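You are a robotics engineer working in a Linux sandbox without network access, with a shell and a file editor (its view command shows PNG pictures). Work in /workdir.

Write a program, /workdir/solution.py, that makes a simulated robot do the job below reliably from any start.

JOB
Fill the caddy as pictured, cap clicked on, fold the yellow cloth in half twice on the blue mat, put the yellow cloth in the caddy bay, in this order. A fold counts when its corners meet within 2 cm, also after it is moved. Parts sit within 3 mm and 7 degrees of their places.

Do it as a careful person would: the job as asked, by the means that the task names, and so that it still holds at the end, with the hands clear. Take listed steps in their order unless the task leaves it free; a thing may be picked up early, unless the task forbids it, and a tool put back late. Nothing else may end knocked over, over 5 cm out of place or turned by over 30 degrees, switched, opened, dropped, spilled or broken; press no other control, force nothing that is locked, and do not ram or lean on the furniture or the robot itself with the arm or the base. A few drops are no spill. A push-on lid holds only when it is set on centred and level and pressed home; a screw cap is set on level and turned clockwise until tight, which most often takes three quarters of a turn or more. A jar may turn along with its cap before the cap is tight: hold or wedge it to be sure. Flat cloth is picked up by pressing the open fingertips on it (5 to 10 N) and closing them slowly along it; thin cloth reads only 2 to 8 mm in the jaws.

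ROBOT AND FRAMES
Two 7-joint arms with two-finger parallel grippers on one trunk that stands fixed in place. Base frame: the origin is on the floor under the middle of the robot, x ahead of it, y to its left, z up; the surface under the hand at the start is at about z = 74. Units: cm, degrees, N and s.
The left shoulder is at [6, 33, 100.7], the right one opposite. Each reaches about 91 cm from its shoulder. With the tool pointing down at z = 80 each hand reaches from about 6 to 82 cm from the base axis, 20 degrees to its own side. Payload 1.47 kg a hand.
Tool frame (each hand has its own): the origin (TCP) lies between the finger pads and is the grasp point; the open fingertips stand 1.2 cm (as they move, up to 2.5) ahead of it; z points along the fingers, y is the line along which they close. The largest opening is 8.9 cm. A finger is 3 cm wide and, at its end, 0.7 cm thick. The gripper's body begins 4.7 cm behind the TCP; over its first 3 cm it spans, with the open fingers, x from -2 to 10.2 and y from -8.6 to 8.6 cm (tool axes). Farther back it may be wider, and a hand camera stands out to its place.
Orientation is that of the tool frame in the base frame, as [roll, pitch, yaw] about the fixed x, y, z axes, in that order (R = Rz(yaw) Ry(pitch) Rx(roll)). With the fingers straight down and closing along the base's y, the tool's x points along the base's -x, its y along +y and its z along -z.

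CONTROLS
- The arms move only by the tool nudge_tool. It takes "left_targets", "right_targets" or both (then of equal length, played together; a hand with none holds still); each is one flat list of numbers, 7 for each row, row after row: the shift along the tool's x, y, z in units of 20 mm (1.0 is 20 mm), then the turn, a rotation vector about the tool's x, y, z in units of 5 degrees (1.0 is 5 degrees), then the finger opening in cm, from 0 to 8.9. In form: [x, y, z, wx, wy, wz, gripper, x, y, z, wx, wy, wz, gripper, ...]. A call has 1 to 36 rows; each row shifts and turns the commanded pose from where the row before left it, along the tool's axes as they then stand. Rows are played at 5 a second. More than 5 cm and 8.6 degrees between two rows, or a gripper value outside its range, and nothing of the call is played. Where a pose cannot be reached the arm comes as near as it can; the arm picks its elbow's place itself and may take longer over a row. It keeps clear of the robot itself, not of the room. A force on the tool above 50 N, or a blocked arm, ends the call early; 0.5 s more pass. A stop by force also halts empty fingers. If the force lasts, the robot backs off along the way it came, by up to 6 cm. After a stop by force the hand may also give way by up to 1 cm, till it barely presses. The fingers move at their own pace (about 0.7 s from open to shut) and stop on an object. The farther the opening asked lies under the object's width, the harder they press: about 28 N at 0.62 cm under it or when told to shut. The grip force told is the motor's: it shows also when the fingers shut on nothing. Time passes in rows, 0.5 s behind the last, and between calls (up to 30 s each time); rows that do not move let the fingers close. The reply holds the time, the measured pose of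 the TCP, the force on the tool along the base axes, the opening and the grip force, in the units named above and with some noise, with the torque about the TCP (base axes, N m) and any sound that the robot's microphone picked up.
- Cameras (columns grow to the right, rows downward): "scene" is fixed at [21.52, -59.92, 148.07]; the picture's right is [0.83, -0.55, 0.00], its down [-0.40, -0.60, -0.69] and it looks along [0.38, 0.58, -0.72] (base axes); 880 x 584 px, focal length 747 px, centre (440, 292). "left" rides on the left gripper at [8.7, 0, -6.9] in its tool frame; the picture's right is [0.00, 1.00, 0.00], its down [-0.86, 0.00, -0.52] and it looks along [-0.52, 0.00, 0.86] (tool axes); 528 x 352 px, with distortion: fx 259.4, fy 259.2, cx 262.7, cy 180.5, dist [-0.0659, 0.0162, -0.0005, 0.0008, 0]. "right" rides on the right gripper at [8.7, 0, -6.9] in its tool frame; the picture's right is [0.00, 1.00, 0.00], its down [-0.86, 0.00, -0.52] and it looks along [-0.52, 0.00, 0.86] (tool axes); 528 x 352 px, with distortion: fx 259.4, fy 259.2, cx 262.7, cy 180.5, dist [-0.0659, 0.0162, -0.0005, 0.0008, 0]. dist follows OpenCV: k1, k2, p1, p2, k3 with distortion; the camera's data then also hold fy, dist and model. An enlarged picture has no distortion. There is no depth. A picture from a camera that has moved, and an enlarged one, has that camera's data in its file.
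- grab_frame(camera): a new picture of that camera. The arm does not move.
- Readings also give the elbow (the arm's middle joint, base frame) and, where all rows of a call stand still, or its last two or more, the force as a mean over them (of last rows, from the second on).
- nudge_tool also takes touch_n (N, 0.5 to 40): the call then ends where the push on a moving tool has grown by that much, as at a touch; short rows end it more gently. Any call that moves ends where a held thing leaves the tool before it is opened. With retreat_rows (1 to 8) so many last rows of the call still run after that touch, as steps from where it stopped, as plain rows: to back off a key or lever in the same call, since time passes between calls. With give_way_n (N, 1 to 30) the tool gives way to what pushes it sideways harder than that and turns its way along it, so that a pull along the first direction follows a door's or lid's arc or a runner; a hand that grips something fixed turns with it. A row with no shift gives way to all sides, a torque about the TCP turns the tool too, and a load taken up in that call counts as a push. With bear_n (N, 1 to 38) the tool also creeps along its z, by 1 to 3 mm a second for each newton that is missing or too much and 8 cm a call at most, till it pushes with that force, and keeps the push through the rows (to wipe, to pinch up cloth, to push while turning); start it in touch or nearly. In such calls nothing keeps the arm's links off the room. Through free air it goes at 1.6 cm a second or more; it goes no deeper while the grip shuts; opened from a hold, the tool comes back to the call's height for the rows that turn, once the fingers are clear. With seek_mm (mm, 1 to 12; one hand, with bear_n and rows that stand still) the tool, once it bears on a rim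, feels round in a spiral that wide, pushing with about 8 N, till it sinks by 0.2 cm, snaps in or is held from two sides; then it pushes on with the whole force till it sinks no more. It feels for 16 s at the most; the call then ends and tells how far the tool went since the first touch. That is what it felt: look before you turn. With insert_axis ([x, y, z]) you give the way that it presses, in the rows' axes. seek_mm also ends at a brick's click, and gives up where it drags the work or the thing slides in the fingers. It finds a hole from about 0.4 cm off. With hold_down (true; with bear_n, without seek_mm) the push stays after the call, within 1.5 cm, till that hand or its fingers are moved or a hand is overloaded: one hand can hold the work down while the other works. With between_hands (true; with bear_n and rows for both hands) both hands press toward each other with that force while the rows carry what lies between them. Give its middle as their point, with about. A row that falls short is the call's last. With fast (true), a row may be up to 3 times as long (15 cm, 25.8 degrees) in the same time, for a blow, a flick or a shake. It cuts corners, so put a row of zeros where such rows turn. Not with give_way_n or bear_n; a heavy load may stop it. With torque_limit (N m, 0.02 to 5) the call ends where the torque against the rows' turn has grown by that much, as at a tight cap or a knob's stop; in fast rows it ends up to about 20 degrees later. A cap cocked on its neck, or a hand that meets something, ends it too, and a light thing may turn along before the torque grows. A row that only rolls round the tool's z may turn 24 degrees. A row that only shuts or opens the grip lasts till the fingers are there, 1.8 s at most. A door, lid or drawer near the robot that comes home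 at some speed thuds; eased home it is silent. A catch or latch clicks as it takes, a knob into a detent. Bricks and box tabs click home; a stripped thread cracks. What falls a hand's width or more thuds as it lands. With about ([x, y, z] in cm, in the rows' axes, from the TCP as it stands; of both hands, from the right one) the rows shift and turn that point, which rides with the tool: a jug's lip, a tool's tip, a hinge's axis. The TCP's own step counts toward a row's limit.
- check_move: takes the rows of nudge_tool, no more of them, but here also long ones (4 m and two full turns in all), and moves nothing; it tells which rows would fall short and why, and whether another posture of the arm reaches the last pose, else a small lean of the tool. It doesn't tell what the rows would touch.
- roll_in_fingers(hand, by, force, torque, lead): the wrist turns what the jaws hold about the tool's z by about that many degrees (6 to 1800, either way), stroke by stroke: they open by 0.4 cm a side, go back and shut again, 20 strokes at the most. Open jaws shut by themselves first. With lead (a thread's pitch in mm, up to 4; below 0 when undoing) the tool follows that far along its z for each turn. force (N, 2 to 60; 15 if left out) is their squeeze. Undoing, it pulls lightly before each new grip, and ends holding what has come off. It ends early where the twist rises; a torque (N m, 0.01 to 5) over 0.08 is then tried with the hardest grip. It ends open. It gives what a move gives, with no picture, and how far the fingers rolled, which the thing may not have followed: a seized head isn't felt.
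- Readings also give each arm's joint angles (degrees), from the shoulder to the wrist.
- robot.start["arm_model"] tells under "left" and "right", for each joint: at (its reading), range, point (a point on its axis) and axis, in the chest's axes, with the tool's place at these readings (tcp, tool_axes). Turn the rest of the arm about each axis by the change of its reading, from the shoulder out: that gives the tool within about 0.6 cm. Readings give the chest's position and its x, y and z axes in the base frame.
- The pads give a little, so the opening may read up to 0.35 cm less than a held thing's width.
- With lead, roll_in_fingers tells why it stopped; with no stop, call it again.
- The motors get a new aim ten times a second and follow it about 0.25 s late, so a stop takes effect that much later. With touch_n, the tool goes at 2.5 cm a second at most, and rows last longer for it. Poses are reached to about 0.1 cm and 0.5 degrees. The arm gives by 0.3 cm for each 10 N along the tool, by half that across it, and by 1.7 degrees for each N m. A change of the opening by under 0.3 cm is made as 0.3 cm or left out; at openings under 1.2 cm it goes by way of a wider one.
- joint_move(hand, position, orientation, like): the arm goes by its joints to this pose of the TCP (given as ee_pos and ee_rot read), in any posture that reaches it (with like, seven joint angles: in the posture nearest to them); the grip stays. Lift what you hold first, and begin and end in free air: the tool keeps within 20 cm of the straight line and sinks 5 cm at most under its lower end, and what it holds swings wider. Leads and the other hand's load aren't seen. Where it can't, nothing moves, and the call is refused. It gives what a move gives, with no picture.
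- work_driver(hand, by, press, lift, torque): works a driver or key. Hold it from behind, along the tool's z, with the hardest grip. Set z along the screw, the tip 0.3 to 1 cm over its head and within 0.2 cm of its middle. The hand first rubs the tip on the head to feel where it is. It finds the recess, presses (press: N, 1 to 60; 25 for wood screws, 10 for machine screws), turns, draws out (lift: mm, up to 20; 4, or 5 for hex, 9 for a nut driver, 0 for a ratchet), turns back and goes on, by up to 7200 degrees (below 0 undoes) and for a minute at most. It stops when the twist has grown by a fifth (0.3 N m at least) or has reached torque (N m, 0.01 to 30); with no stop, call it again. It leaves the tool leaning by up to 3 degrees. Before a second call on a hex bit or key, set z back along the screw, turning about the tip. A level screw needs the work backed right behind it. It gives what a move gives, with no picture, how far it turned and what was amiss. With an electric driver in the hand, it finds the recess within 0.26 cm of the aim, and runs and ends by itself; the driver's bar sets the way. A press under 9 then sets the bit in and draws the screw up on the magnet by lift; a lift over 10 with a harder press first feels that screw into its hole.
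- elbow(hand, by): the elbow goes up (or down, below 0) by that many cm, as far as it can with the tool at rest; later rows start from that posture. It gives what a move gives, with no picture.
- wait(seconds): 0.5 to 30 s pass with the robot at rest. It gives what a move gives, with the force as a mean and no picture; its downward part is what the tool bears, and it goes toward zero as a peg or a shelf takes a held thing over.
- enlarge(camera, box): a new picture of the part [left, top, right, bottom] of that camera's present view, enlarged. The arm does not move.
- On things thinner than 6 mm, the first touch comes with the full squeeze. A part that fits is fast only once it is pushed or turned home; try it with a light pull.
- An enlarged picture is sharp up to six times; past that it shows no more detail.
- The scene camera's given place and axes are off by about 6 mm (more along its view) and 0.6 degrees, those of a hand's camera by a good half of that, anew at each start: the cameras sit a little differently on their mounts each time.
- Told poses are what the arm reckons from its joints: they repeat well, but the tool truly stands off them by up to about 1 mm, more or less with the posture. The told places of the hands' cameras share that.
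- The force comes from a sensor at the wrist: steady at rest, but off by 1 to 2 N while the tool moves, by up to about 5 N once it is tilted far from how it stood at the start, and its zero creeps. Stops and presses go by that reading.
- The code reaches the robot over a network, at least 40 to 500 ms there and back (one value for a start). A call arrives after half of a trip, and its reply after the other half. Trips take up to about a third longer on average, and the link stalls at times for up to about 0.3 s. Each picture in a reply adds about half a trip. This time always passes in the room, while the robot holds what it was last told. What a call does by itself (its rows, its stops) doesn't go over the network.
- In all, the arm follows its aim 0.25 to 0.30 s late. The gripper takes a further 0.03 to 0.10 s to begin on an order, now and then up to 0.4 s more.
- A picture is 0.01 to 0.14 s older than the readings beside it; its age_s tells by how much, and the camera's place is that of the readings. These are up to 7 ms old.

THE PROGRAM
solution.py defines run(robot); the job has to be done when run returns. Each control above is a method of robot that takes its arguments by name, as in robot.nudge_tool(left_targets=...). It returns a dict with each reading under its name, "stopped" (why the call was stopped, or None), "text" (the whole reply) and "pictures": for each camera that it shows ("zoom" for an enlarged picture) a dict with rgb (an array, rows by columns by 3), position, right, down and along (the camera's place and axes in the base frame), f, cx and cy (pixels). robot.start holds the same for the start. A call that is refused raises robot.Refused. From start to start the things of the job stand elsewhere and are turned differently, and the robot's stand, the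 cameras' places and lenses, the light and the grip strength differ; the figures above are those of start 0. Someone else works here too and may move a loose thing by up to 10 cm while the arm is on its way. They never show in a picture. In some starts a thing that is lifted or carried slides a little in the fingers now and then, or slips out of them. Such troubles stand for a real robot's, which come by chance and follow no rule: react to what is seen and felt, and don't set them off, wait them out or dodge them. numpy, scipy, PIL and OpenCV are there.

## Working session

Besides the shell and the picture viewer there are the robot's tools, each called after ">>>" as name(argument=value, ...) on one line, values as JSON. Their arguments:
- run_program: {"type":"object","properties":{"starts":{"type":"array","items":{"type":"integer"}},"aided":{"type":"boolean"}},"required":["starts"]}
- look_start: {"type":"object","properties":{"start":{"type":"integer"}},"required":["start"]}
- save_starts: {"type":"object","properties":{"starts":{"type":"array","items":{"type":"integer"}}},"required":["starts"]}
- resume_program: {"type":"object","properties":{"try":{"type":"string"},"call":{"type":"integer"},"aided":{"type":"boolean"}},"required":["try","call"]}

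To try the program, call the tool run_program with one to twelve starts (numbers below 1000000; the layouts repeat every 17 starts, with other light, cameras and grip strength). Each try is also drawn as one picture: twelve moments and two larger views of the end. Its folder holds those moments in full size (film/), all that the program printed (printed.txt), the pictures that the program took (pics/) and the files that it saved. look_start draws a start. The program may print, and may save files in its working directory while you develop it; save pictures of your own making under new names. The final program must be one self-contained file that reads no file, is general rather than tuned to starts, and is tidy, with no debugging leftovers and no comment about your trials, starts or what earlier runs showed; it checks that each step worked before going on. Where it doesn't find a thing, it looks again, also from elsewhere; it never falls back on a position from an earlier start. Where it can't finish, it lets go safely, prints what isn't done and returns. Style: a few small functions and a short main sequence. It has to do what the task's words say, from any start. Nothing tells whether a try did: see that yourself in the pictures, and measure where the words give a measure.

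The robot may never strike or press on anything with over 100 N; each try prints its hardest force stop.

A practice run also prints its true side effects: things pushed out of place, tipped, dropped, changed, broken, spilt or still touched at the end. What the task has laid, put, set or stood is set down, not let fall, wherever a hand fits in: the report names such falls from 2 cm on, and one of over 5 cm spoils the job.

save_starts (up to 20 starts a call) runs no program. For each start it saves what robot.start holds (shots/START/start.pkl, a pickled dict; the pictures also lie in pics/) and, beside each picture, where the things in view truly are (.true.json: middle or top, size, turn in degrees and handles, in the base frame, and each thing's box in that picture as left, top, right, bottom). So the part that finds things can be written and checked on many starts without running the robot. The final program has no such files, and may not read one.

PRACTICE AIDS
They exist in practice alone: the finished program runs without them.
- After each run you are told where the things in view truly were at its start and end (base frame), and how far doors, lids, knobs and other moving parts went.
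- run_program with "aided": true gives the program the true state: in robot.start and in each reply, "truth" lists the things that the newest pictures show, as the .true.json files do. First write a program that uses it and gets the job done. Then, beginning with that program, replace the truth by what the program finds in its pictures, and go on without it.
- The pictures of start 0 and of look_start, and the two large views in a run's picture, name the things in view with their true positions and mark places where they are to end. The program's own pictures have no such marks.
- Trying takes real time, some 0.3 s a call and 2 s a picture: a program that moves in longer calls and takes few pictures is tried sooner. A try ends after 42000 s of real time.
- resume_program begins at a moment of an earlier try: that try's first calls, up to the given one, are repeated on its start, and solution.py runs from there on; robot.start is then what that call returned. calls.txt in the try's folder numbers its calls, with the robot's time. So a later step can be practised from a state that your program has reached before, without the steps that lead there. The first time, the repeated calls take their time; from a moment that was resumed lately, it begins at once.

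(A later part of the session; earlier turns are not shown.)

>>> run_program(starts=[17,18,19,20,21,5,23,7,25,27,29,33], aided=true)

```text
start 17: the program ran to its end; ended at 1935 s after 656 calls; force stops 0; side effects: none; picture: runs/044_start17/film.png
truly, at the start (base frame, cm): white caddy middle [55.7, -9.9, 75.4], turned 7.0 degrees; screen spray middle [49.9, -32.0, 79.3], turned -61.0 degrees; dust brush middle [41.4, -20.9, 78.4], turned -99.0 degrees; swab tube middle [66.5, -30.2, 78.0], turned 61.0 degrees; cleaning putty pot middle [38.6, -13.2, 76.1], turned -60.0 degrees; spray cap middle [43.7, -30.2, 75.4], turned -171.0 degrees; yellow cloth middle [59.8, 38.1, 75.8], its own corners [[63.4, 43.1, 74.1], [55.2, 40.1, 74.1], [53.0, 28.9, 74.2], [70.9, 39.2, 74.1]], 27% lying open; blue mat top [55.2, 13.5, 74.1], turned -90.0 degrees; caddy bay top [56.1, -13.4, 74.5], turned 7.0 degrees; white charging lead middle [47.6, -41.5, 74.2]; wide white plug middle [59.0, -38.8, 74.4], turned -90.0 degrees; slim white plug middle [59.0, -44.2, 74.4], turned -90.0 degrees; blue cased phone middle [73.2, -40.1, 78.9], turned -90.0 degrees
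truly, at the end (base frame, cm): white caddy middle [55.7, -10.0, 75.4], turned 8.0 degrees; screen spray middle [47.3, -1.6, 79.9], turned 79.0 degrees; dust brush middle [43.3, 11.7, 78.6], turned -145.0 degrees; swab tube middle [55.6, -0.4, 78.6], turned -112.0 degrees; cleaning putty pot middle [37.1, -10.4, 76.1], turned -100.0 degrees; spray cap middle [36.1, -30.4, 75.4], turned 108.0 degrees; yellow cloth middle [59.8, 38.1, 75.8], its own corners [[63.4, 43.1, 74.1], [55.2, 40.1, 74.1], [53.0, 28.9, 74.2], [70.9, 39.2, 74.1]], 27% lying open; blue mat top [55.2, 13.5, 74.1], turned -90.0 degrees; caddy bay top [56.2, -13.5, 74.5], turned 8.0 degrees; marker pen middle [19.0, 63.6, 86.9], turned 5.0 degrees; caddy leaflet middle [85.3, 2.2, 87.3], turned -90.0 degrees; desk fan middle [17.1, 84.1, 105.9], turned -10.0 degrees; wide white plug middle [59.0, -38.8, 74.4], turned -90.0 degrees; white charging lead middle [47.6, -41.5, 74.2]
truly, parts that move: desk fan speed dial turns from 0 (shut) to 120 (open) degrees: 0 at the start, 0 to 0 on the way, 0 at the end; desk fan vanes turns from 0 (shut) to 180 (open) degrees: 0 at the start, 0 to 0 on the way, 0 at the end

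start 18: the program ran to its end; ended at 816 s after 326 calls; force stops 0; side effects: cc swabs on the floor; picture: runs/044_start18/film.png
truly, at the start (base frame, cm): white caddy middle [51.6, -12.5, 75.4], turned 175.0 degrees; screen spray middle [48.1, -30.9, 79.3], turned -137.0 degrees; dust brush middle [34.2, -30.2, 78.4], turned -90.0 degrees; swab tube middle [36.2, -22.2, 78.0], turned -93.0 degrees; cleaning putty pot middle [36.7, -15.0, 76.1], turned -91.0 degrees; spray cap middle [58.2, -30.9, 75.4], turned 18.0 degrees; yellow cloth middle [50.4, 28.5, 75.8], its own corners [[53.9, 35.2, 74.5], [46.8, 30.5, 74.1], [43.9, 16.6, 74.2], [61.3, 29.5, 74.2]], 27% lying open; blue mat top [50.2, 8.5, 74.1], turned -90.0 degrees; caddy bay top [51.8, -9.0, 74.6], turned 175.0 degrees; caddy leaflet middle [79.6, 6.6, 87.3], turned -88.0 degrees
truly, at the end (base frame, cm): white caddy middle [51.6, -12.4, 75.4], turned 176.0 degrees; screen spray middle [58.5, -15.6, 77.1], turned 3.0 degrees; dust brush middle [48.9, -28.5, 75.0], turned 77.0 degrees; cleaning putty pot middle [44.3, -21.5, 76.5], turned -59.0 degrees; spray cap middle [58.2, -30.9, 75.4], turned 18.0 degrees; yellow cloth middle [50.4, 28.5, 75.8], its own corners [[53.9, 35.2, 74.5], [46.8, 30.5, 74.1], [43.9, 16.6, 74.2], [61.3, 29.5, 74.2]], 27% lying open; blue mat top [50.2, 8.5, 74.1], turned -90.0 degrees; caddy bay top [51.9, -8.9, 74.6], turned 176.0 degrees

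start 19: the program ran to its end; ended at 1263 s after 524 calls; force stops 0; side effects: none; picture: runs/044_start19/film.png
truly, at the start (base frame, cm): white caddy middle [71.5, -26.7, 75.3], turned 90.0 degrees; screen spray middle [50.6, -35.0, 79.3], turned 127.0 degrees; dust brush middle [51.7, -14.4, 78.4], turned -119.0 degrees; swab tube middle [51.9, -19.1, 78.0], turned 110.0 degrees; cleaning putty pot middle [46.2, -15.1, 76.1], turned -90.0 degrees; spray cap middle [52.1, -25.4, 75.4], turned -150.0 degrees; yellow cloth middle [62.4, 31.7, 75.7], its own corners [[65.4, 38.8, 74.5], [58.8, 32.9, 74.1], [58.2, 20.0, 74.2], [72.8, 32.6, 74.1]], 25% lying open; blue mat top [60.2, 8.5, 74.1], turned -90.0 degrees; caddy bay top [75.0, -26.7, 74.4], turned 90.0 degrees; white charging lead middle [52.6, -46.5, 74.2]; wide white plug middle [64.0, -43.8, 74.4], turned -90.0 degrees; caddy leaflet middle [89.0, 10.2, 87.3], turned -89.0 degrees
truly, at the end (base frame, cm): white caddy middle [71.4, -26.8, 75.3], turned 90.0 degrees; screen spray middle [61.8, -33.8, 79.7], turned 137.0 degrees; dust brush middle [47.7, 0.6, 78.6], turned -130.0 degrees; swab tube middle [54.1, -23.1, 75.3], turned -157.0 degrees; cleaning putty pot middle [49.1, -18.4, 76.1], turned 177.0 degrees; spray cap middle [59.5, -5.0, 75.4], turned 28.0 degrees; yellow cloth middle [62.4, 31.7, 75.7], its own corners [[65.4, 38.8, 74.5], [58.8, 32.9, 74.1], [58.2, 20.0, 74.2], [72.8, 32.6, 74.1]], 25% lying open; blue mat top [60.2, 8.5, 74.1], turned -90.0 degrees; caddy bay top [74.9, -26.8, 74.4], turned 90.0 degrees; marker pen middle [24.0, 58.6, 86.9], turned 5.0 degrees; desk fan speed dial middle [20.8, 72.2, 90.7], turned to 0.0 degrees (shut 0.0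, open 120.0); desk fan vanes middle [21.3, 75.0, 112.5], turned to 0.0 degrees (shut 0.0, open 180.0); caddy leaflet middle [89.0, 10.2, 87.3], turned -89.0 degrees; desk fan middle [22.1, 79.1, 105.9], turned -10.0 degrees; ink pad middle [5.0, 63.6, 86.8], turned 0.0 degrees; wide white plug middle [64.0, -43.8, 74.4], turned -90.0 degrees
truly, parts that move: desk fan vanes turns from 0 (shut) to 180 (open) degrees: 0 at the start, 0 to 0 on the way, 0 at the end; desk fan speed dial turns from 0 (shut) to 120 (open) degrees: 0 at the start, 0 to 0 on the way, 0 at the end

start 20: the program ran to its end; ended at 1061 s after 430 calls; force stops 0; side effects: none; picture: runs/044_start20/film.png
truly, at the start (base frame, cm): white caddy middle [47.9, -19.4, 75.3], turned -88.0 degrees; screen spray middle [35.5, -35.0, 79.3], turned -30.0 degrees; dust brush middle [31.2, -22.0, 78.4], turned -90.0 degrees; swab tube middle [29.4, -14.8, 78.0], turned -55.0 degrees; cleaning putty pot middle [28.9, -27.8, 76.1], turned -117.0 degrees; spray cap middle [43.3, -35.9, 75.4], turned 68.0 degrees; yellow cloth middle [48.3, 37.9, 75.4], its own corners [[53.7, 42.8, 74.1], [44.8, 40.5, 74.1], [37.4, 30.2, 74.2], [58.9, 34.9, 74.1]], 29% lying open; blue mat top [45.2, 13.5, 74.1], turned -90.0 degrees; caddy bay top [44.4, -19.5, 74.4], turned -88.0 degrees; caddy leaflet middle [74.9, 12.5, 87.3], turned -91.0 degrees; wide white plug middle [49.0, -38.8, 74.4], turned -90.0 degrees; white charging lead middle [37.6, -41.5, 74.2]; blue cased phone middle [63.2, -40.1, 78.9], turned -90.0 degrees; slim white plug middle [49.0, -44.2, 74.4], turned -90.0 degrees
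truly, at the end (base frame, cm): white caddy middle [47.9, -19.4, 75.3], turned -88.0 degrees; screen spray middle [57.1, -11.9, 79.7], turned 17.0 degrees; dust brush middle [57.3, -16.4, 78.8], turned -40.0 degrees; swab tube middle [57.4, -20.3, 78.4], turned -42.0 degrees; cleaning putty pot middle [57.7, -25.6, 76.5], turned -77.0 degrees; spray cap middle [32.8, 2.2, 75.5], turned 52.0 degrees; yellow cloth middle [48.3, 37.9, 75.4], its own corners [[53.7, 42.8, 74.1], [44.8, 40.5, 74.1], [37.4, 30.2, 74.2], [58.9, 34.9, 74.1]], 29% lying open; blue mat top [45.2, 13.5, 74.1], turned -90.0 degrees; caddy leaflet middle [74.9, 12.5, 87.3], turned -91.0 degrees

start 21: the program ran to its end; ended at 576 s after 313 calls; force stops 0; side effects: cc cap on the floor; picture: runs/044_start21/film.png
truly, at the start (base frame, cm): white caddy middle [64.4, -28.7, 75.3], turned 97.0 degrees; screen spray middle [45.0, -40.2, 79.3], turned -88.0 degrees; dust brush middle [42.9, -20.1, 78.4], turned -89.0 degrees; swab tube middle [44.6, -28.2, 78.0], turned 89.0 degrees; cleaning putty pot middle [62.3, -13.5, 76.2], turned 93.0 degrees; spray cap middle [45.1, -33.6, 75.4], turned -102.0 degrees; yellow cloth middle [60.0, 38.2, 75.6], its own corners [[63.1, 44.7, 74.1], [56.6, 39.7, 74.1], [56.0, 26.6, 74.2], [71.2, 41.2, 74.1]], 27% lying open; blue mat top [60.2, 8.5, 74.1], turned -90.0 degrees; caddy bay top [67.9, -28.3, 74.4], turned 97.0 degrees; white charging lead middle [52.6, -46.5, 74.2]
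truly, at the end (base frame, cm): white caddy middle [64.5, -28.9, 75.3], turned 96.0 degrees; screen spray middle [52.5, -38.1, 81.9], turned -79.0 degrees; dust brush middle [48.4, -5.6, 78.6], turned 158.0 degrees; cleaning putty pot middle [54.3, -23.4, 76.5], turned 30.0 degrees; yellow cloth middle [60.0, 38.2, 75.6], its own corners [[63.1, 44.7, 74.1], [56.6, 39.7, 74.1], [56.0, 26.6, 74.2], [71.2, 41.2, 74.1]], 27% lying open; blue mat top [60.2, 8.5, 74.1], turned -90.0 degrees; caddy bay top [68.0, -28.5, 74.4], turned 96.0 degrees; white charging lead middle [52.6, -46.5, 74.2]; wide white plug middle [64.0, -43.8, 74.4], turned -90.0 degrees; slim white plug middle [64.0, -49.2, 74.4], turned -90.0 degrees; black charging lead middle [52.6, -57.5, 74.2]; wide black plug middle [64.0, -54.8, 74.4], turned -90.0 degrees; slim black plug middle [64.0, -60.2, 74.4], turned -90.0 degrees; blue cased phone middle [78.2, -45.1, 78.9], turned -90.0 degrees; red cased phone middle [78.2, -55.5, 78.9], turned -90.0 degrees; wide purple plug middle [64.0, -65.8, 74.4], turned -90.0 degrees
truly, parts that move: desk fan speed dial turns from 0 (shut) to 120 (open) degrees: 0 at the start, 0 to 0 on the way, 0 at the end

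start 5: the program ran to its end; ended at 608 s after 299 calls; force stops 0; side effects: cc bottle was dropped, not set down; cc pot was dropped, not set down; picture: runs/044_start5/film.png
truly, at the start (base frame, cm): white caddy middle [64.8, -13.2, 75.3], turned -93.0 degrees; screen spray middle [43.5, -29.3, 79.3], turned 145.0 degrees; dust brush middle [46.2, -22.3, 78.4], turned -58.0 degrees; swab tube middle [50.5, -27.7, 78.0], turned -115.0 degrees; cleaning putty pot middle [44.9, -10.1, 76.1], turned -86.0 degrees; spray cap middle [44.2, -16.3, 75.4], turned 38.0 degrees; yellow cloth middle [63.6, 51.4, 75.7], its own corners [[68.3, 56.6, 74.4], [60.3, 53.8, 74.1], [55.4, 42.1, 74.6], [74.6, 50.2, 74.1]], 27% lying open; blue mat top [60.2, 18.5, 74.1], turned -90.0 degrees; caddy bay top [61.3, -13.0, 74.4], turned -93.0 degrees; white charging lead middle [52.6, -36.5, 74.2]
truly, at the end (base frame, cm): white caddy middle [65.0, -13.2, 75.3], turned -93.0 degrees; dust brush middle [48.9, -16.3, 75.0], turned -12.0 degrees; swab tube middle [74.5, -15.0, 78.4], turned 25.0 degrees; cleaning putty pot middle [74.2, -20.2, 76.5], turned 173.0 degrees; spray cap middle [44.2, -16.3, 75.4], turned 38.0 degrees; yellow cloth middle [63.6, 51.4, 75.7], its own corners [[68.3, 56.6, 74.4], [60.3, 53.8, 74.1], [55.4, 42.1, 74.6], [74.6, 50.2, 74.1]], 27% lying open; blue mat top [60.2, 18.5, 74.1], turned -90.0 degrees; caddy bay top [61.5, -13.0, 74.4], turned -93.0 degrees; white charging lead middle [52.6, -36.5, 74.2]; wide white plug middle [64.0, -33.8, 74.4], turned -89.0 degrees; slim white plug middle [64.0, -39.2, 74.4], turned -90.0 degrees; blue cased phone middle [78.2, -35.1, 78.9], turned -90.0 degrees; wide black plug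 middle [64.0, -44.8, 74.4], turned -90.0 degrees; black charging lead middle [52.6, -47.5, 74.2]; red cased phone middle [78.2, -45.5, 78.9], turned -90.0 degrees; slim black plug middle [64.0, -50.2, 74.4], turned -90.0 degrees

start 23: the program ran to its end; ended at 377 s after 196 calls; force stops 0; side effects: cc swabs on the floor; picture: runs/044_start23/film.png
truly, at the start (base frame, cm): white caddy middle [66.6, -19.5, 75.4], turned -169.0 degrees; screen spray middle [61.3, -39.1, 79.3], turned 94.0 degrees; dust brush middle [51.4, -25.6, 78.4], turned -75.0 degrees; swab tube middle [43.9, -28.2, 78.0], turned -127.0 degrees; cleaning putty pot middle [46.3, -18.1, 76.1], turned -99.0 degrees; spray cap middle [54.3, -40.4, 75.4], turned -72.0 degrees; yellow cloth middle [56.4, 31.2, 75.6], its own corners [[56.1, 37.7, 74.4], [53.2, 29.9, 74.1], [57.8, 18.9, 74.7], [65.1, 39.0, 74.1]], 26% lying open; blue mat top [60.2, 8.5, 74.1], turned -90.0 degrees; caddy bay top [65.9, -16.1, 74.5], turned -169.0 degrees; white charging lead middle [52.6, -46.5, 74.2]; wide white plug middle [64.0, -43.8, 74.4], turned -90.0 degrees
truly, at the end (base frame, cm): white caddy middle [66.6, -19.5, 75.4], turned -169.0 degrees; screen spray middle [66.8, -45.4, 75.7], turned -7.0 degrees; dust brush middle [48.5, 0.4, 78.6], turned 82.0 degrees; cleaning putty pot middle [62.3, -30.4, 77.8], turned -117.0 degrees; spray cap middle [54.3, -40.4, 75.4], turned -72.0 degrees; yellow cloth middle [56.4, 31.2, 75.6], its own corners [[56.1, 37.7, 74.4], [53.2, 29.9, 74.1], [57.8, 18.9, 74.7], [65.1, 39.0, 74.1]], 26% lying open; blue mat top [60.2, 8.5, 74.1], turned -90.0 degrees; caddy bay top [65.9, -16.1, 74.5], turned -169.0 degrees; wide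 white plug middle [63.2, -44.0, 74.4], turned -96.0 degrees; slim white plug middle [64.0, -49.2, 74.4], turned -90.0 degrees; blue cased phone middle [78.2, -45.1, 78.9], turned -90.0 degrees; wide black plug middle [64.0, -54.8, 74.4], turned -90.0 degrees; red cased phone middle [78.2, -55.5, 78.9], turned -90.0 degrees; white charging lead middle [52.2, -46.4, 74.2]; slim black plug middle [64.0, -60.2, 74.4], turned -90.0 degrees; black charging lead middle [52.6, -57.5, 74.2]
truly, parts that move: desk fan speed dial turns from 0 (shut) to 120 (open) degrees: 0 at the start, 0 to 0 on the way, 0 at the end

start 7: the program ran to its end; ended at 336 s after 172 calls; force stops 0; side effects: none; picture: runs/044_start7/film.png
truly, at the start (base frame, cm): white caddy middle [57.5, -23.6, 75.3], turned 90.0 degrees; screen spray middle [67.4, -9.0, 79.3], turned 37.0 degrees; dust brush middle [39.4, -22.4, 78.4], turned -72.0 degrees; swab tube middle [38.8, -27.5, 78.0], turned -95.0 degrees; cleaning putty pot middle [38.6, -12.6, 76.1], turned -159.0 degrees; spray cap middle [40.1, -34.3, 75.4], turned -26.0 degrees; yellow cloth middle [59.1, 39.0, 75.7], its own corners [[60.0, 46.1, 74.2], [54.9, 39.1, 74.1], [58.1, 26.1, 74.2], [68.3, 43.5, 74.1]], 26% lying open; blue mat top [55.2, 13.5, 74.1], turned -90.0 degrees; caddy bay top [61.0, -23.6, 74.4], turned 90.0 degrees; white charging lead middle [47.6, -41.5, 74.2]; wide white plug middle [59.0, -38.8, 74.4], turned -90.0 degrees; slim white plug middle [59.0, -44.2, 74.4], turned -90.0 degrees
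truly, at the end (base frame, cm): white caddy middle [57.6, -23.6, 75.3], turned 90.0 degrees; screen spray middle [72.9, -10.4, 75.8], turned -167.0 degrees; dust brush middle [48.1, -26.3, 78.8], turned -32.0 degrees; swab tube middle [48.1, -22.4, 78.4], turned 98.0 degrees; cleaning putty pot middle [48.0, -17.0, 76.5], turned -176.0 degrees; spray cap middle [40.1, -34.3, 75.4], turned -26.0 degrees; yellow cloth middle [59.1, 39.0, 75.7], its own corners [[60.0, 46.1, 74.2], [54.9, 39.1, 74.1], [58.1, 26.1, 74.2], [68.3, 43.5, 74.1]], 26% lying open; blue mat top [55.2, 13.5, 74.1], turned -90.0 degrees; caddy bay top [61.1, -23.6, 74.4], turned 90.0 degrees; caddy leaflet middle [84.7, 9.8, 87.3], turned -92.0 degrees; blue cased phone middle [73.2, -40.1, 78.9], turned -90.0 degrees; wide white plug middle [59.0, -38.8, 74.4], turned -90.0 degrees; slim white plug middle [59.0, -44.2, 74.4], turned -90.0 degrees; red cased phone middle [73.2, -50.5, 78.9], turned -90.0 degrees; white charging lead middle [47.6, -41.5, 74.2]; wide black plug middle [59.0, -49.8, 74.4], turned -90.0 degrees

start 25: the program ran to its end; ended at 1079 s after 453 calls; force stops 0; side effects: none; picture: runs/044_start25/film.png
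truly, at the start (base frame, cm): white caddy middle [74.5, -17.4, 75.4], turned -172.0 degrees; screen spray middle [60.0, -42.5, 79.3], turned 134.0 degrees; dust brush middle [56.6, -29.3, 78.4], turned -128.0 degrees; swab tube middle [53.4, -40.6, 78.0], turned -23.0 degrees; cleaning putty pot middle [58.9, -19.3, 76.1], turned -179.0 degrees; spray cap middle [83.0, -37.7, 75.4], turned 76.0 degrees; yellow cloth middle [74.4, 23.8, 75.7], its own corners [[79.6, 29.6, 74.7], [70.9, 26.5, 74.1], [64.3, 13.8, 74.2], [85.1, 21.1, 74.2]], 29% lying open; blue mat top [70.2, 3.5, 74.1], turned -90.0 degrees; caddy bay top [74.0, -13.9, 74.6], turned -172.0 degrees; purple charging lead middle [62.6, -73.5, 74.2]; black charging lead middle [62.6, -62.5, 74.2]; slim purple plug middle [74.1, -76.2, 74.4], turned -90.0 degrees; wide purple plug middle [74.0, -70.8, 74.4], turned -90.0 degrees; slim black plug middle [74.0, -65.2, 74.4], turned -90.0 degrees; white charging lead middle [62.6, -51.5, 74.2]; wide black plug middle [74.0, -59.8, 74.4], turned -90.0 degrees
truly, at the end (base frame, cm): white caddy middle [65.3, 10.0, 75.5], turned -147.0 degrees; screen spray middle [58.4, -10.3, 75.8], turned -157.0 degrees; dust brush middle [58.0, 1.5, 75.1], turned 31.0 degrees; swab tube middle [69.5, 1.3, 78.6], turned -169.0 degrees; cleaning putty pot middle [61.7, -31.6, 76.3], turned 99.0 degrees; spray cap middle [83.0, -37.7, 75.4], turned 76.0 degrees; yellow cloth middle [74.3, 25.7, 75.5], its own corners [[80.2, 29.4, 74.1], [71.0, 28.1, 74.2], [67.4, 32.0, 74.1], [82.9, 17.0, 74.3]], 27% lying open; blue mat top [70.2, 3.5, 74.1], turned -90.0 degrees; caddy bay top [63.4, 12.9, 74.6], turned -147.0 degrees; caddy leaflet middle [99.9, 1.4, 87.3],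 turned -90.0 degrees; white charging lead middle [62.9, -51.3, 74.2]; wide white plug middle [74.5, -48.8, 74.4], turned -91.0 degrees

start 27: the program ran to its end; ended at 1144 s after 524 calls; force stops 1, the hardest at 50 N; side effects: cc cap on the floor; picture: runs/044_start27/film.png
truly, at the start (base frame, cm): white caddy middle [59.7, -13.3, 75.3], turned -90.0 degrees; screen spray middle [46.5, -29.4, 79.3], turned 103.0 degrees; dust brush middle [40.1, -18.7, 78.4], turned -79.0 degrees; swab tube middle [42.2, -23.1, 78.0], turned 81.0 degrees; cleaning putty pot middle [40.8, -11.4, 76.1], turned -3.0 degrees; spray cap middle [39.2, -4.8, 75.4], turned 154.0 degrees; yellow cloth middle [53.9, 44.8, 75.7], its own corners [[57.8, 49.8, 74.1], [50.7, 47.4, 74.1], [44.6, 37.2, 74.2], [65.9, 43.9, 74.1]], 28% lying open; blue mat top [55.2, 18.5, 74.1], turned -90.0 degrees; caddy bay top [56.2, -13.3, 74.4], turned -90.0 degrees; white charging lead middle [47.6, -36.5, 74.2]; wide white plug middle [59.0, -33.8, 74.4], turned -90.0 degrees; slim white plug middle [59.0, -39.2, 74.4], turned -90.0 degrees; blue cased phone middle [73.2, -35.1, 78.9], turned -90.0 degrees
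truly, at the end (base frame, cm):

start 29: the program ran to its end; ended at 995 s after 446 calls; force stops 0; side effects: cc cap on the floor; picture: runs/044_start29/film.png
truly, at the start (base frame, cm): white caddy middle [63.4, -15.2, 75.4], turned -14.0 degrees; screen spray middle [48.7, -37.6, 79.3], turned -39.0 degrees; dust brush middle [46.2, -32.0, 78.4], turned -116.0 degrees; swab tube middle [56.0, -39.3, 78.0], turned 64.0 degrees; cleaning putty pot middle [46.5, -14.3, 76.1], turned 7.0 degrees; spray cap middle [41.6, -35.9, 75.4], turned 101.0 degrees; yellow cloth middle [66.9, 32.5, 75.8], its own corners [[68.9, 39.8, 74.8], [63.6, 32.9, 74.1], [62.6, 21.4, 74.2], [76.7, 35.1, 74.1]], 24% lying open; blue mat top [60.2, 8.5, 74.1], turned -90.0 degrees; caddy bay top [62.5, -18.6, 74.5], turned -14.0 degrees; white charging lead middle [52.6, -46.5, 74.2]
truly, at the end (base frame, cm): white caddy middle [63.9, -10.2, 75.4], turned -13.0 degrees; screen spray middle [59.2, 0.7, 79.8], turned 4.0 degrees; dust brush middle [48.1, 6.9, 75.1], turned -136.0 degrees; swab tube middle [67.3, -1.2, 78.6], turned 117.0 degrees; cleaning putty pot middle [72.5, -2.5, 76.6], turned -11.0 degrees; yellow cloth middle [66.9, 32.5, 75.8], its own corners [[68.9, 39.8, 74.8], [63.6, 32.9, 74.1], [62.6, 21.4, 74.2], [76.7, 35.1, 74.1]], 24% lying open; blue mat top [60.2, 8.5, 74.1], turned -90.0 degrees; caddy bay top [63.1, -13.7, 74.5], turned -13.0 degrees; caddy leaflet middle [88.9, 8.8, 87.3], turned -90.0 degrees

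start 33: the program ran to its end; ended at 939 s after 428 calls; force stops 0; side effects: none; picture: runs/044_start33/film.png
truly, at the start (base frame, cm): white caddy middle [67.2, -6.1, 75.4], turned -1.0 degrees; screen spray middle [49.5, -29.3, 79.3], turned -112.0 degrees; dust brush middle [43.5, -14.8, 78.4], turned -113.0 degrees; swab tube middle [49.6, -15.6, 78.0], turned 63.0 degrees; cleaning putty pot middle [47.7, -4.4, 76.1], turned -67.0 degrees; spray cap middle [64.8, -27.1, 75.4], turned 135.0 degrees; yellow cloth middle [61.5, 50.0, 75.7], its own corners [[63.5, 56.8, 74.1], [58.1, 50.6, 74.1], [56.8, 38.8, 74.3], [72.3, 53.2, 74.1]], 26% lying open; blue mat top [60.2, 18.5, 74.1], turned -90.0 degrees; caddy bay top [67.1, -9.6, 74.5], turned -1.0 degrees; white charging lead middle [52.6, -36.5, 74.2]; wide white plug middle [64.0, -33.8, 74.4], turned -90.0 degrees
truly, at the end (base frame, cm): white caddy middle [67.2, -6.1, 75.4], turned -1.0 degrees; screen spray middle [48.0, 13.9, 75.8], turned 48.0 degrees; dust brush middle [64.7, 3.6, 79.0], turned -108.0 degrees; swab tube middle [45.1, -12.3, 75.3], turned 44.0 degrees; cleaning putty pot middle [73.9, 3.5, 76.7], turned -43.0 degrees; spray cap middle [64.8, -27.1, 75.4], turned 135.0 degrees; yellow cloth middle [61.5, 50.0, 75.7], its own corners [[63.5, 56.8, 74.1], [58.1, 50.6, 74.1], [56.8, 38.8, 74.3], [72.3, 53.2, 74.1]], 26% lying open; blue mat top [60.2, 18.5, 74.1], turned -90.0 degrees; caddy bay top [67.1, -9.6, 74.5], turned -1.0 degrees; marker pen middle [24.0, 68.6, 86.9], turned 5.0 degrees; desk fan speed dial middle [20.8, 82.2, 90.7], turned to 0.0 degrees (shut 0.0, open 120.0); caddy leaflet middle [89.8, 16.5, 87.3], turned -90.0 degrees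; ink pad middle [5.0, 73.6, 86.8], turned 0.0 degrees
truly, parts that move: desk fan speed dial turns from 0 (shut) to 120 (open) degrees: 0 at the start, 0 to 0 on the way, 0 at the end
```

```bash
cd /workdir; for k in 17 18 19 20 21 5 23 7 25 27 29 33; do echo "=== $k"; grep -E "^(OK|END|DROP|CLICKED|ENDS)" runs/044_start$k/log.txt | cut -c1-170 | sed 's/array//g'; done
```

```text
=== 17
DROP putty pot 0.34
END putty pot Stuck('the putty pot was not found') [[37.9, -10.8, 76.1], -98.0, 180]
DROP swab tube 0.1
OK swab tube
DROP dust brush 0.25
END dust brush Stuck('the dust brush is not in its place') [[43.3, 11.7, 78.6], -145.0, 0]
DROP screen spray 0.39
OK screen spray
DROP spray cap 0.34
END spray cap Stuck('the spray cap is not in its place') [[36.1, -30.4, 75.4], 108.0, 180]
=== 18
DROP putty pot 0.33
OK putty pot
DROP swab tube 0.25
END swab tube Stuck('the swab tube was not found') [[84.0, -27.7, 1.3], -45.0, 90]
DROP dust brush 0.59
END dust brush Stuck('the dust brush is not in its place') [[48.9, -28.5, 75.0], 77.0, 89]
DROP screen spray 0.89
END screen spray Upset('a hand fell short') [[58.5, -15.6, 77.1], 3.0, 80]
=== 19
DROP putty pot 0.38
END putty pot Stuck('the putty pot was not found') [[49.1, -18.4, 76.1], 177.0, 180]
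END swab tube Stuck('the swab tube is not in its place') [[52.8, -23.6, 75.2], -157.0, 90]
END dust brush Stuck('the dust brush is not in its place') [[47.7, 0.6, 78.6], -130.0, 0]
DROP screen spray 0.47
OK screen spray
DROP spray cap 0.7
ENDS 338.28125 387.90625 [ 0.89 -0.47 -0.  ]
ENDS 120.9375 462.97852 [-0.27  0.96 -0.  ]
ENDS 44.125 379.625 [-0.04  1.   -0.  ]
ENDS 130.84375 447.00586 [-0.09  1.   -0.  ]
ENDS 31.41211 454.292 [-0.42  0.91 -0.  ]
ENDS 36.220703 454.27246 [-0.44  0.9   0.  ]
ENDS 33.53125 381.875 [-0.46  0.89 -0.  ]
END spray cap Stuck('the spray cap is not in its place') [[59.5, -5.0, 75.4], 28.0, 89]
=== 20
DROP putty pot 0.46
OK putty pot
DROP swab tube 0.39
OK swab tube
DROP dust brush 0.72
OK dust brush
DROP screen spray 0.52
OK screen spray
DROP spray cap 0.6
ENDS 59.54492 225.95703 [ 0.65 -0.76 -0.  ]
ENDS 77.70996 198.92773 [0.64 0.77 0.  ]
ENDS 98.02734 211.66406 [ 0.76  0.65 -0.  ]
ENDS 84.875 236.44922 [ 0.72  0.69 -0.  ]
ENDS 95.33594 222.80078 [ 0.69  0.72 -0.  ]
ENDS 143.9375 234.71484 [ 0.83 -0.56  0.  ]
ENDS 159.48438 264.0625 [ 0.85 -0.53 -0.  ]
ENDS 161.42578 267.4541 [ 0.86 -0.5   0.  ]
END spray cap Stuck('the spray cap is not in its place') [[32.8, 2.2, 75.5], 52.0, 90]
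=== 21
DROP putty pot 0.1
OK putty pot
DROP swab tube 0.13
END swab tube Stuck('the swab tube was not found') [[-6.7, -18.1, 5.8], 80.0, 90]
DROP dust brush 0.39
END dust brush Stuck('the dust brush is not in its place') [[48.4, -5.6, 78.6], 158.0, 0]
DROP screen spray 0.77
END screen spray Stuck('the screen spray is not in its place') [[52.5, -38.1, 81.9], -79.0, 0]
=== 5
DROP putty pot 0.06
OK putty pot
DROP swab tube 0.42
OK swab tube
DROP dust brush 0.2
END dust brush Stuck('the dust brush is not in its place') [[48.9, -16.3, 75.0], -12.0, 89]
DROP screen spray 0.06
END screen spray Stuck('the screen spray was not found') [[19.8, -5.8, 6.3], -134.0, 90]
=== 23
DROP putty pot 0.81
OK putty pot
DROP swab tube 0.14
END swab tube Stuck('the swab tube was not found') [[-4.0, -38.6, 1.3], -78.0, 90]
DROP dust brush 0.62
END dust brush Stuck('the dust brush is not in its place') [[48.5, 0.4, 78.6], 82.0, 0]
DROP screen spray 0.16
END screen spray Stuck('the screen spray lies out of reach') [[66.8, -45.4, 75.7], -7.0, 90]
=== 7
DROP putty pot 0.09
OK putty pot
DROP swab tube 0.87
OK swab tube
DROP dust brush 0.35
OK dust brush
DROP screen spray 0.23
END screen spray Stuck('the screen spray lies out of reach') [[72.9, -10.4, 75.8], -167.0, 91]
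=== 25
DROP putty pot 0.79
END putty pot Stuck('the putty pot is not in its place') [[61.7, -31.3, 76.3], 102.0, 89]
DROP swab tube 0.82
OK swab tube
DROP dust brush 0.38
END dust brush Stuck('the dust brush is not in its place') [[58.0, 1.5, 75.1], 31.0, 89]
DROP screen spray 0.29
END screen spray Stuck('the screen spray is not in its place') [[58.4, -10.3, 75.8], -157.0, 90]
=== 27
DROP putty pot 0.2
OK putty pot
DROP swab tube 0.07
END swab tube Stuck('the swab tube is not in its place') [[42.2, -23.1, 78.0], 81.0, 0]
DROP dust brush 0.88
OK dust brush
DROP screen spray 0.77
OK screen spray
END spray cap Stuck('the spray cap is not in its place') [[23.9, 33.2, 2.0], 16.0, 163]
=== 29
DROP putty pot 0.39
OK putty pot
DROP swab tube 0.79
OK swab tube
DROP dust brush 0.02
END dust brush Stuck('the dust brush is not in its place') [[48.1, 6.9, 75.1], -136.0, 89]
DROP screen spray 0.89
OK screen spray
ENDS 230.91504 225.37793 [ 1.   -0.02 -0.  ]
ENDS 250.5 245.69727 [ 1. -0. -0.]
ENDS 239.14062 249.28027 [ 1.   -0.09  0.  ]
END spray cap Stuck('the spray cap is not in its place') [[19.4, -106.7, 1.3], 96.0, 90]
=== 33
DROP putty pot 0.05
OK putty pot
DROP swab tube 0.12
END swab tube Stuck('the swab tube is not in its place') [[45.1, -12.3, 75.3], 44.0, 90]
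DROP dust brush 0.44
OK dust brush
DROP screen spray 0.14
END screen spray Stuck('the screen spray is not in its place') [[48.0, 13.9, 75.8], 48.0, 90]
```

```bash
cd /workdir; cut -c1-200 runs/044_start17/log.txt | sed 's/array//g' | sed -n 7,75p
```

```text
MAT [55.12 13.62] [[55.2, 13.5, 74.1], -90.0, None] [[55.7, -9.9, 75.4], 7.0, 1]
  note putty pot [1.3  1.03] [ 38.63 -13.17  74.  ] [0. 0. 1.] [[38.6, -13.2, 76.1], -60.0, 0]
  note putty pot [1.3  0.94] [ 38.59 -13.15  74.  ] [0. 0. 1.] [[38.6, -13.2, 76.1], -60.0, 0]
PLAN putty pot (1.2, Grasp(yaw=61.34237447076039, lean=([0., 0.]))) (0.8063743950131363, Grasp(yaw=61.37302587539607, lean=([0., 0.]))) 5.2
  held 4.6 [-0.01  0.04  0.03] [-0.1 -0.2  0.5]
DROP putty pot 0.34
   !! 59.8 heard: thud
UPSET dropped [53.02 -4.45 92.95] [[37.9, -10.8, 76.1], -98.0, 180]
SEATED putty pot 0 [-0.9 -0.9  0. ] [60.95  0.44 74.54] [[37.9, -10.8, 76.1], -98.0, 180] 63.4
SEATED putty pot 0 [-0.9 -0.9  0. ] [60.92  0.54 74.6 ] [[37.9, -10.8, 76.1], -98.0, 180] 69.0
SEATED putty pot 0 [-0.9 -0.9  0. ] [60.94  0.5  74.63] [[37.9, -10.8, 76.1], -98.0, 180] 72.6
SEATED putty pot 0 [-0.9 -0.9  0. ] [60.99  0.49 74.59] [[37.9, -10.8, 76.1], -98.0, 180] 78.8
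  note putty pot [0.   0.   0.   0.   0.76 0.83 0.   0.   0.   0.   0.   0.   0.   0.  ] [ 90.81 -15.18  76.35] [-0.75 -0.66  0.  ] [[37.9, -10.8, 76.1], -98.0, 180]
END putty pot Stuck('the putty pot was not found') [[37.9, -10.8, 76.1], -98.0, 180]
  note swab tube [1.16 0.76] [ 66.45 -30.1   74.  ] [0. 0. 1.] [[66.5, -30.2, 78.0], 61.0, 0]
  note swab tube [1.19 0.7 ] [ 66.59 -30.18  74.  ] [0. 0. 1.] [[66.5, -30.2, 78.0], 61.0, 0]
PLAN swab tube (1.16, Grasp(yaw=52.661419663541444, lean=([0., 0.]))) (1.2, Grasp(yaw=63.467357684933816, lean=([0., 0.]))) 6.3
  held 2.47 [-0.01 -0.02  0.05] [ 0.1 -0.5  0.3]
DROP swab tube 0.1
   !! 134.6 heard: thud
UPSET dropped [ 62.23 -18.27  93.  ] [[71.9, -27.1, 75.3], -73.0, 90]
SEATED swab tube 0 [-0.9 -0.9  0. ] [55.7  -0.24 74.57] [[71.9, -27.1, 75.3], -73.0, 90] 138.6
SEATED swab tube 0 [-0.9 -0.9  0. ] [55.66 -0.16 74.57] [[71.9, -27.1, 75.3], -73.0, 90] 144.0
SEATED swab tube 0 [-0.9 -0.9  0. ] [55.65 -0.21 74.58] [[71.9, -27.1, 75.3], -73.0, 90] 147.4
SEATED swab tube 0 [-0.9 -0.9  0. ] [55.74 -0.2  74.57] [[71.9, -27.1, 75.3], -73.0, 90] 152.8
  note swab tube [1.09 1.25] [ 67.87 -28.15  75.3 ] [0.96 0.28 0.  ] [[71.9, -27.1, 75.3], -73.0, 90]
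  note swab tube [0.64 1.26] [ 67.77 -28.11  75.3 ] [0.96 0.27 0.  ] [[71.9, -27.1, 75.3], -73.0, 90]
STAND swab tube 1.1604399670087207 Grasp(yaw=15.466666666666683, lean=([0., 0.])) Grasp(yaw=140.24181994697955, lean=([-0.,  0.])) [ 72.01 -26.94  76.74] [43.12 11.62 75.4 ]
  held 2.44 [-0.   -0.03  0.04] [-0.1 -0.1  0.4]
  set down [ 0.13 -0.05  0.06] 2.44 [[43.4, 11.5, 75.4], 50.0, 90]
  note swab tube [0.76 0.83 0.61 1.24] [46.49  8.91 75.4 ] [-0.75  0.66  0.  ] [[43.4, 11.5, 75.4], 50.0, 90]
  note swab tube [0.86 1.25] [46.64  8.91 75.4 ] [-0.78  0.62  0.  ] [[43.4, 11.5, 75.4], 50.0, 90]
STAND swab tube 0.7801915394605441 Grasp(yaw=141.33333333333337, lean=([ 23.42, -18.74])) Grasp(yaw=50.241819946979554, lean=([38.37, 46.13])) [42.23 12.44 77.25] [43.12 11.62 74.1 ]
  held 2.47 [ 0.02  0.02 -0.01] [-0.4 -0.2  0.1]
  set down [ 0.05  0.07 -0.13] 2.44 [[43.2, 11.7, 78.2], -96.0, 0]
  note swab tube [0.65 0.79 0.56 0.74 0.75 0.79 1.21 0.96] [43.13 11.54 74.1 ] [0. 0. 1.] [[43.1, 11.6, 78.2], -96.0, 0]
  note swab tube [1.23 0.71] [43.11 11.64 74.1 ] [0. 0. 1.] [[43.1, 11.6, 78.2], -96.0, 0]
PLAN swab tube (1.2, Grasp(yaw=80.2637564005412, lean=([0., 0.]))) (1.2, Grasp(yaw=63.434764479118094, lean=([0., 0.]))) 6.3
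  held 2.47 [ 0.04 -0.04  0.05] [-0.1 -0.3  0.4]
OVER True [55.64 -9.91  7.51 -0.    0.69] [[55.7, -9.9, 75.4], 7.0, 1] [[55.7, -0.4, 90.7], -112.0, 0] [55.79 -0.26 92.97]
  down [-0.14  0.02  0.02] [-0.2 -0.2  1.6] True
SEATED swab tube 1.18 [-0.04  0.04  0.  ] [55.51 -0.29 74.57] [[55.5, -0.4, 78.6], -112.0, 1] 279.1
OK swab tube
  note dust brush [1.25 0.64] [ 41.35 -20.87  74.  ] [0. 0. 1.] [[41.4, -20.9, 78.4], -99.0, 0]
  note dust brush [1.24 0.59] [ 41.35 -20.89  74.  ] [0. 0. 1.] [[41.4, -20.9, 78.4], -99.0, 0]
PLAN dust brush (1.2, Grasp(yaw=48.905913388886404, lean=([0., 0.]))) (1.08, Grasp(yaw=5.230253035757819, lean=([0., 0.]))) 9
  held 2.08 [ 0.09  0.   -0.04] [-0.1 -0.1  0.9]
DROP dust brush 0.25
   !! 304.3 heard: thud
UPSET dropped [47.07 -9.74 92.96] [[42.6, -11.8, 75.0], -170.0, 89]
SEATED dust brush 0 [-0.9 -0.9  0. ] [51.66 -0.84 74.56] [[42.6, -11.8, 75.0], -170.0, 89] 309.1
SEATED dust brush 0 [-0.9 -0.9  0. ] [51.58 -0.79 74.56] [[42.6, -11.8, 75.0], -170.0, 89] 314.6
SEATED dust brush 0 [-0.9 -0.9  0. ] [51.59 -0.82 74.55] [[42.6, -11.8, 75.0], -170.0, 89] 318.3
SEATED dust brush 0 [-0.9 -0.9  0. ] [51.69 -0.81 74.55] [[42.6, -11.8, 75.0], -170.0, 89] 323.7
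  note dust brush [0.86 1.26] [ 43.14 -16.17  75.05] [-0.1   0.99  0.  ] [[42.6, -11.8, 75.0], -170.0, 89]
  note dust brush [0.89 1.19] [ 43.04 -16.21  75.05] [-0.1   0.99  0.  ] [[42.6, -11.8, 75.0], -170.0, 89]
STAND dust brush -0.5741568467728386 Grasp(yaw=96.0, lean=([-2.09, 19.89])) Grasp(yaw=140.24181994697955, lean=([-15.38,  12.79])) [ 42.62 -12.25  77.11] [43.12 11.62 75.15]
UPSET the hand met something [ 42.73 -12.23  80.  ] [[42.6, -11.8, 75.0], -170.0, 89]
SEATED dust brush 0 [-0.9 -0.9  0. ] [51.63 -0.83 74.56] [[42.6, -11.8, 75.0], -170.0, 89] 348.3
SEATED dust brush 0 [-0.9 -0.9  0. ] [51.6  -0.78 74.56] [[42.6, -11.8, 75.0], -170.0, 89] 354.8
SEATED dust brush 0 [-0.9 -0.9  0. ] [51.59 -0.82 74.55] [[42.6, -11.8, 75.0], -170.0, 89] 358.4
SEATED dust brush 0 [-0.9 -0.9  0. ] [51.67 -0.81 74.55] [[42.6, -11.8, 75.0], -170.0, 89] 364.0
  note dust brush [0.92 1.25] [ 43.08 -16.22  75.05] [-0.1   0.99  0.  ] [[42.6, -11.8, 75.0], -170.0, 89]
  note dust brush [0.88 1.17] [ 43.04 -16.19  75.05] [-0.1   0.99  0.  ] [[42.6, -11.8, 75.0], -170.0, 89]
STAND dust brush -0.5800560848452554 Grasp(yaw=96.00000000000003, lean=([-2.09, 19.89])) Grasp(yaw=140.24181994697955, lean=([-15.38,  12.79])) [ 42.62 -12.22  77.11] [43.12 11.62 75.15]
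  held 1.79 [-0.01  0.   -0.04] [-0.2 -0.5  0.7]
  set down [ 0.13  0.1  -0.  ] 1.79 [[43.6, 11.4, 75.1], -125.0, 89]
  note dust brush [0.87 1.26] [47.1   8.82 75.15] [-0.75  0.66  0.  ] [[43.9, 11.6, 75.2], -21.0, 89]
  note dust brush [0.88 1.24] [47.16  8.91 75.15] [-0.77  0.64  0.  ] [[43.9, 11.6, 75.2], -21.0, 89]
```

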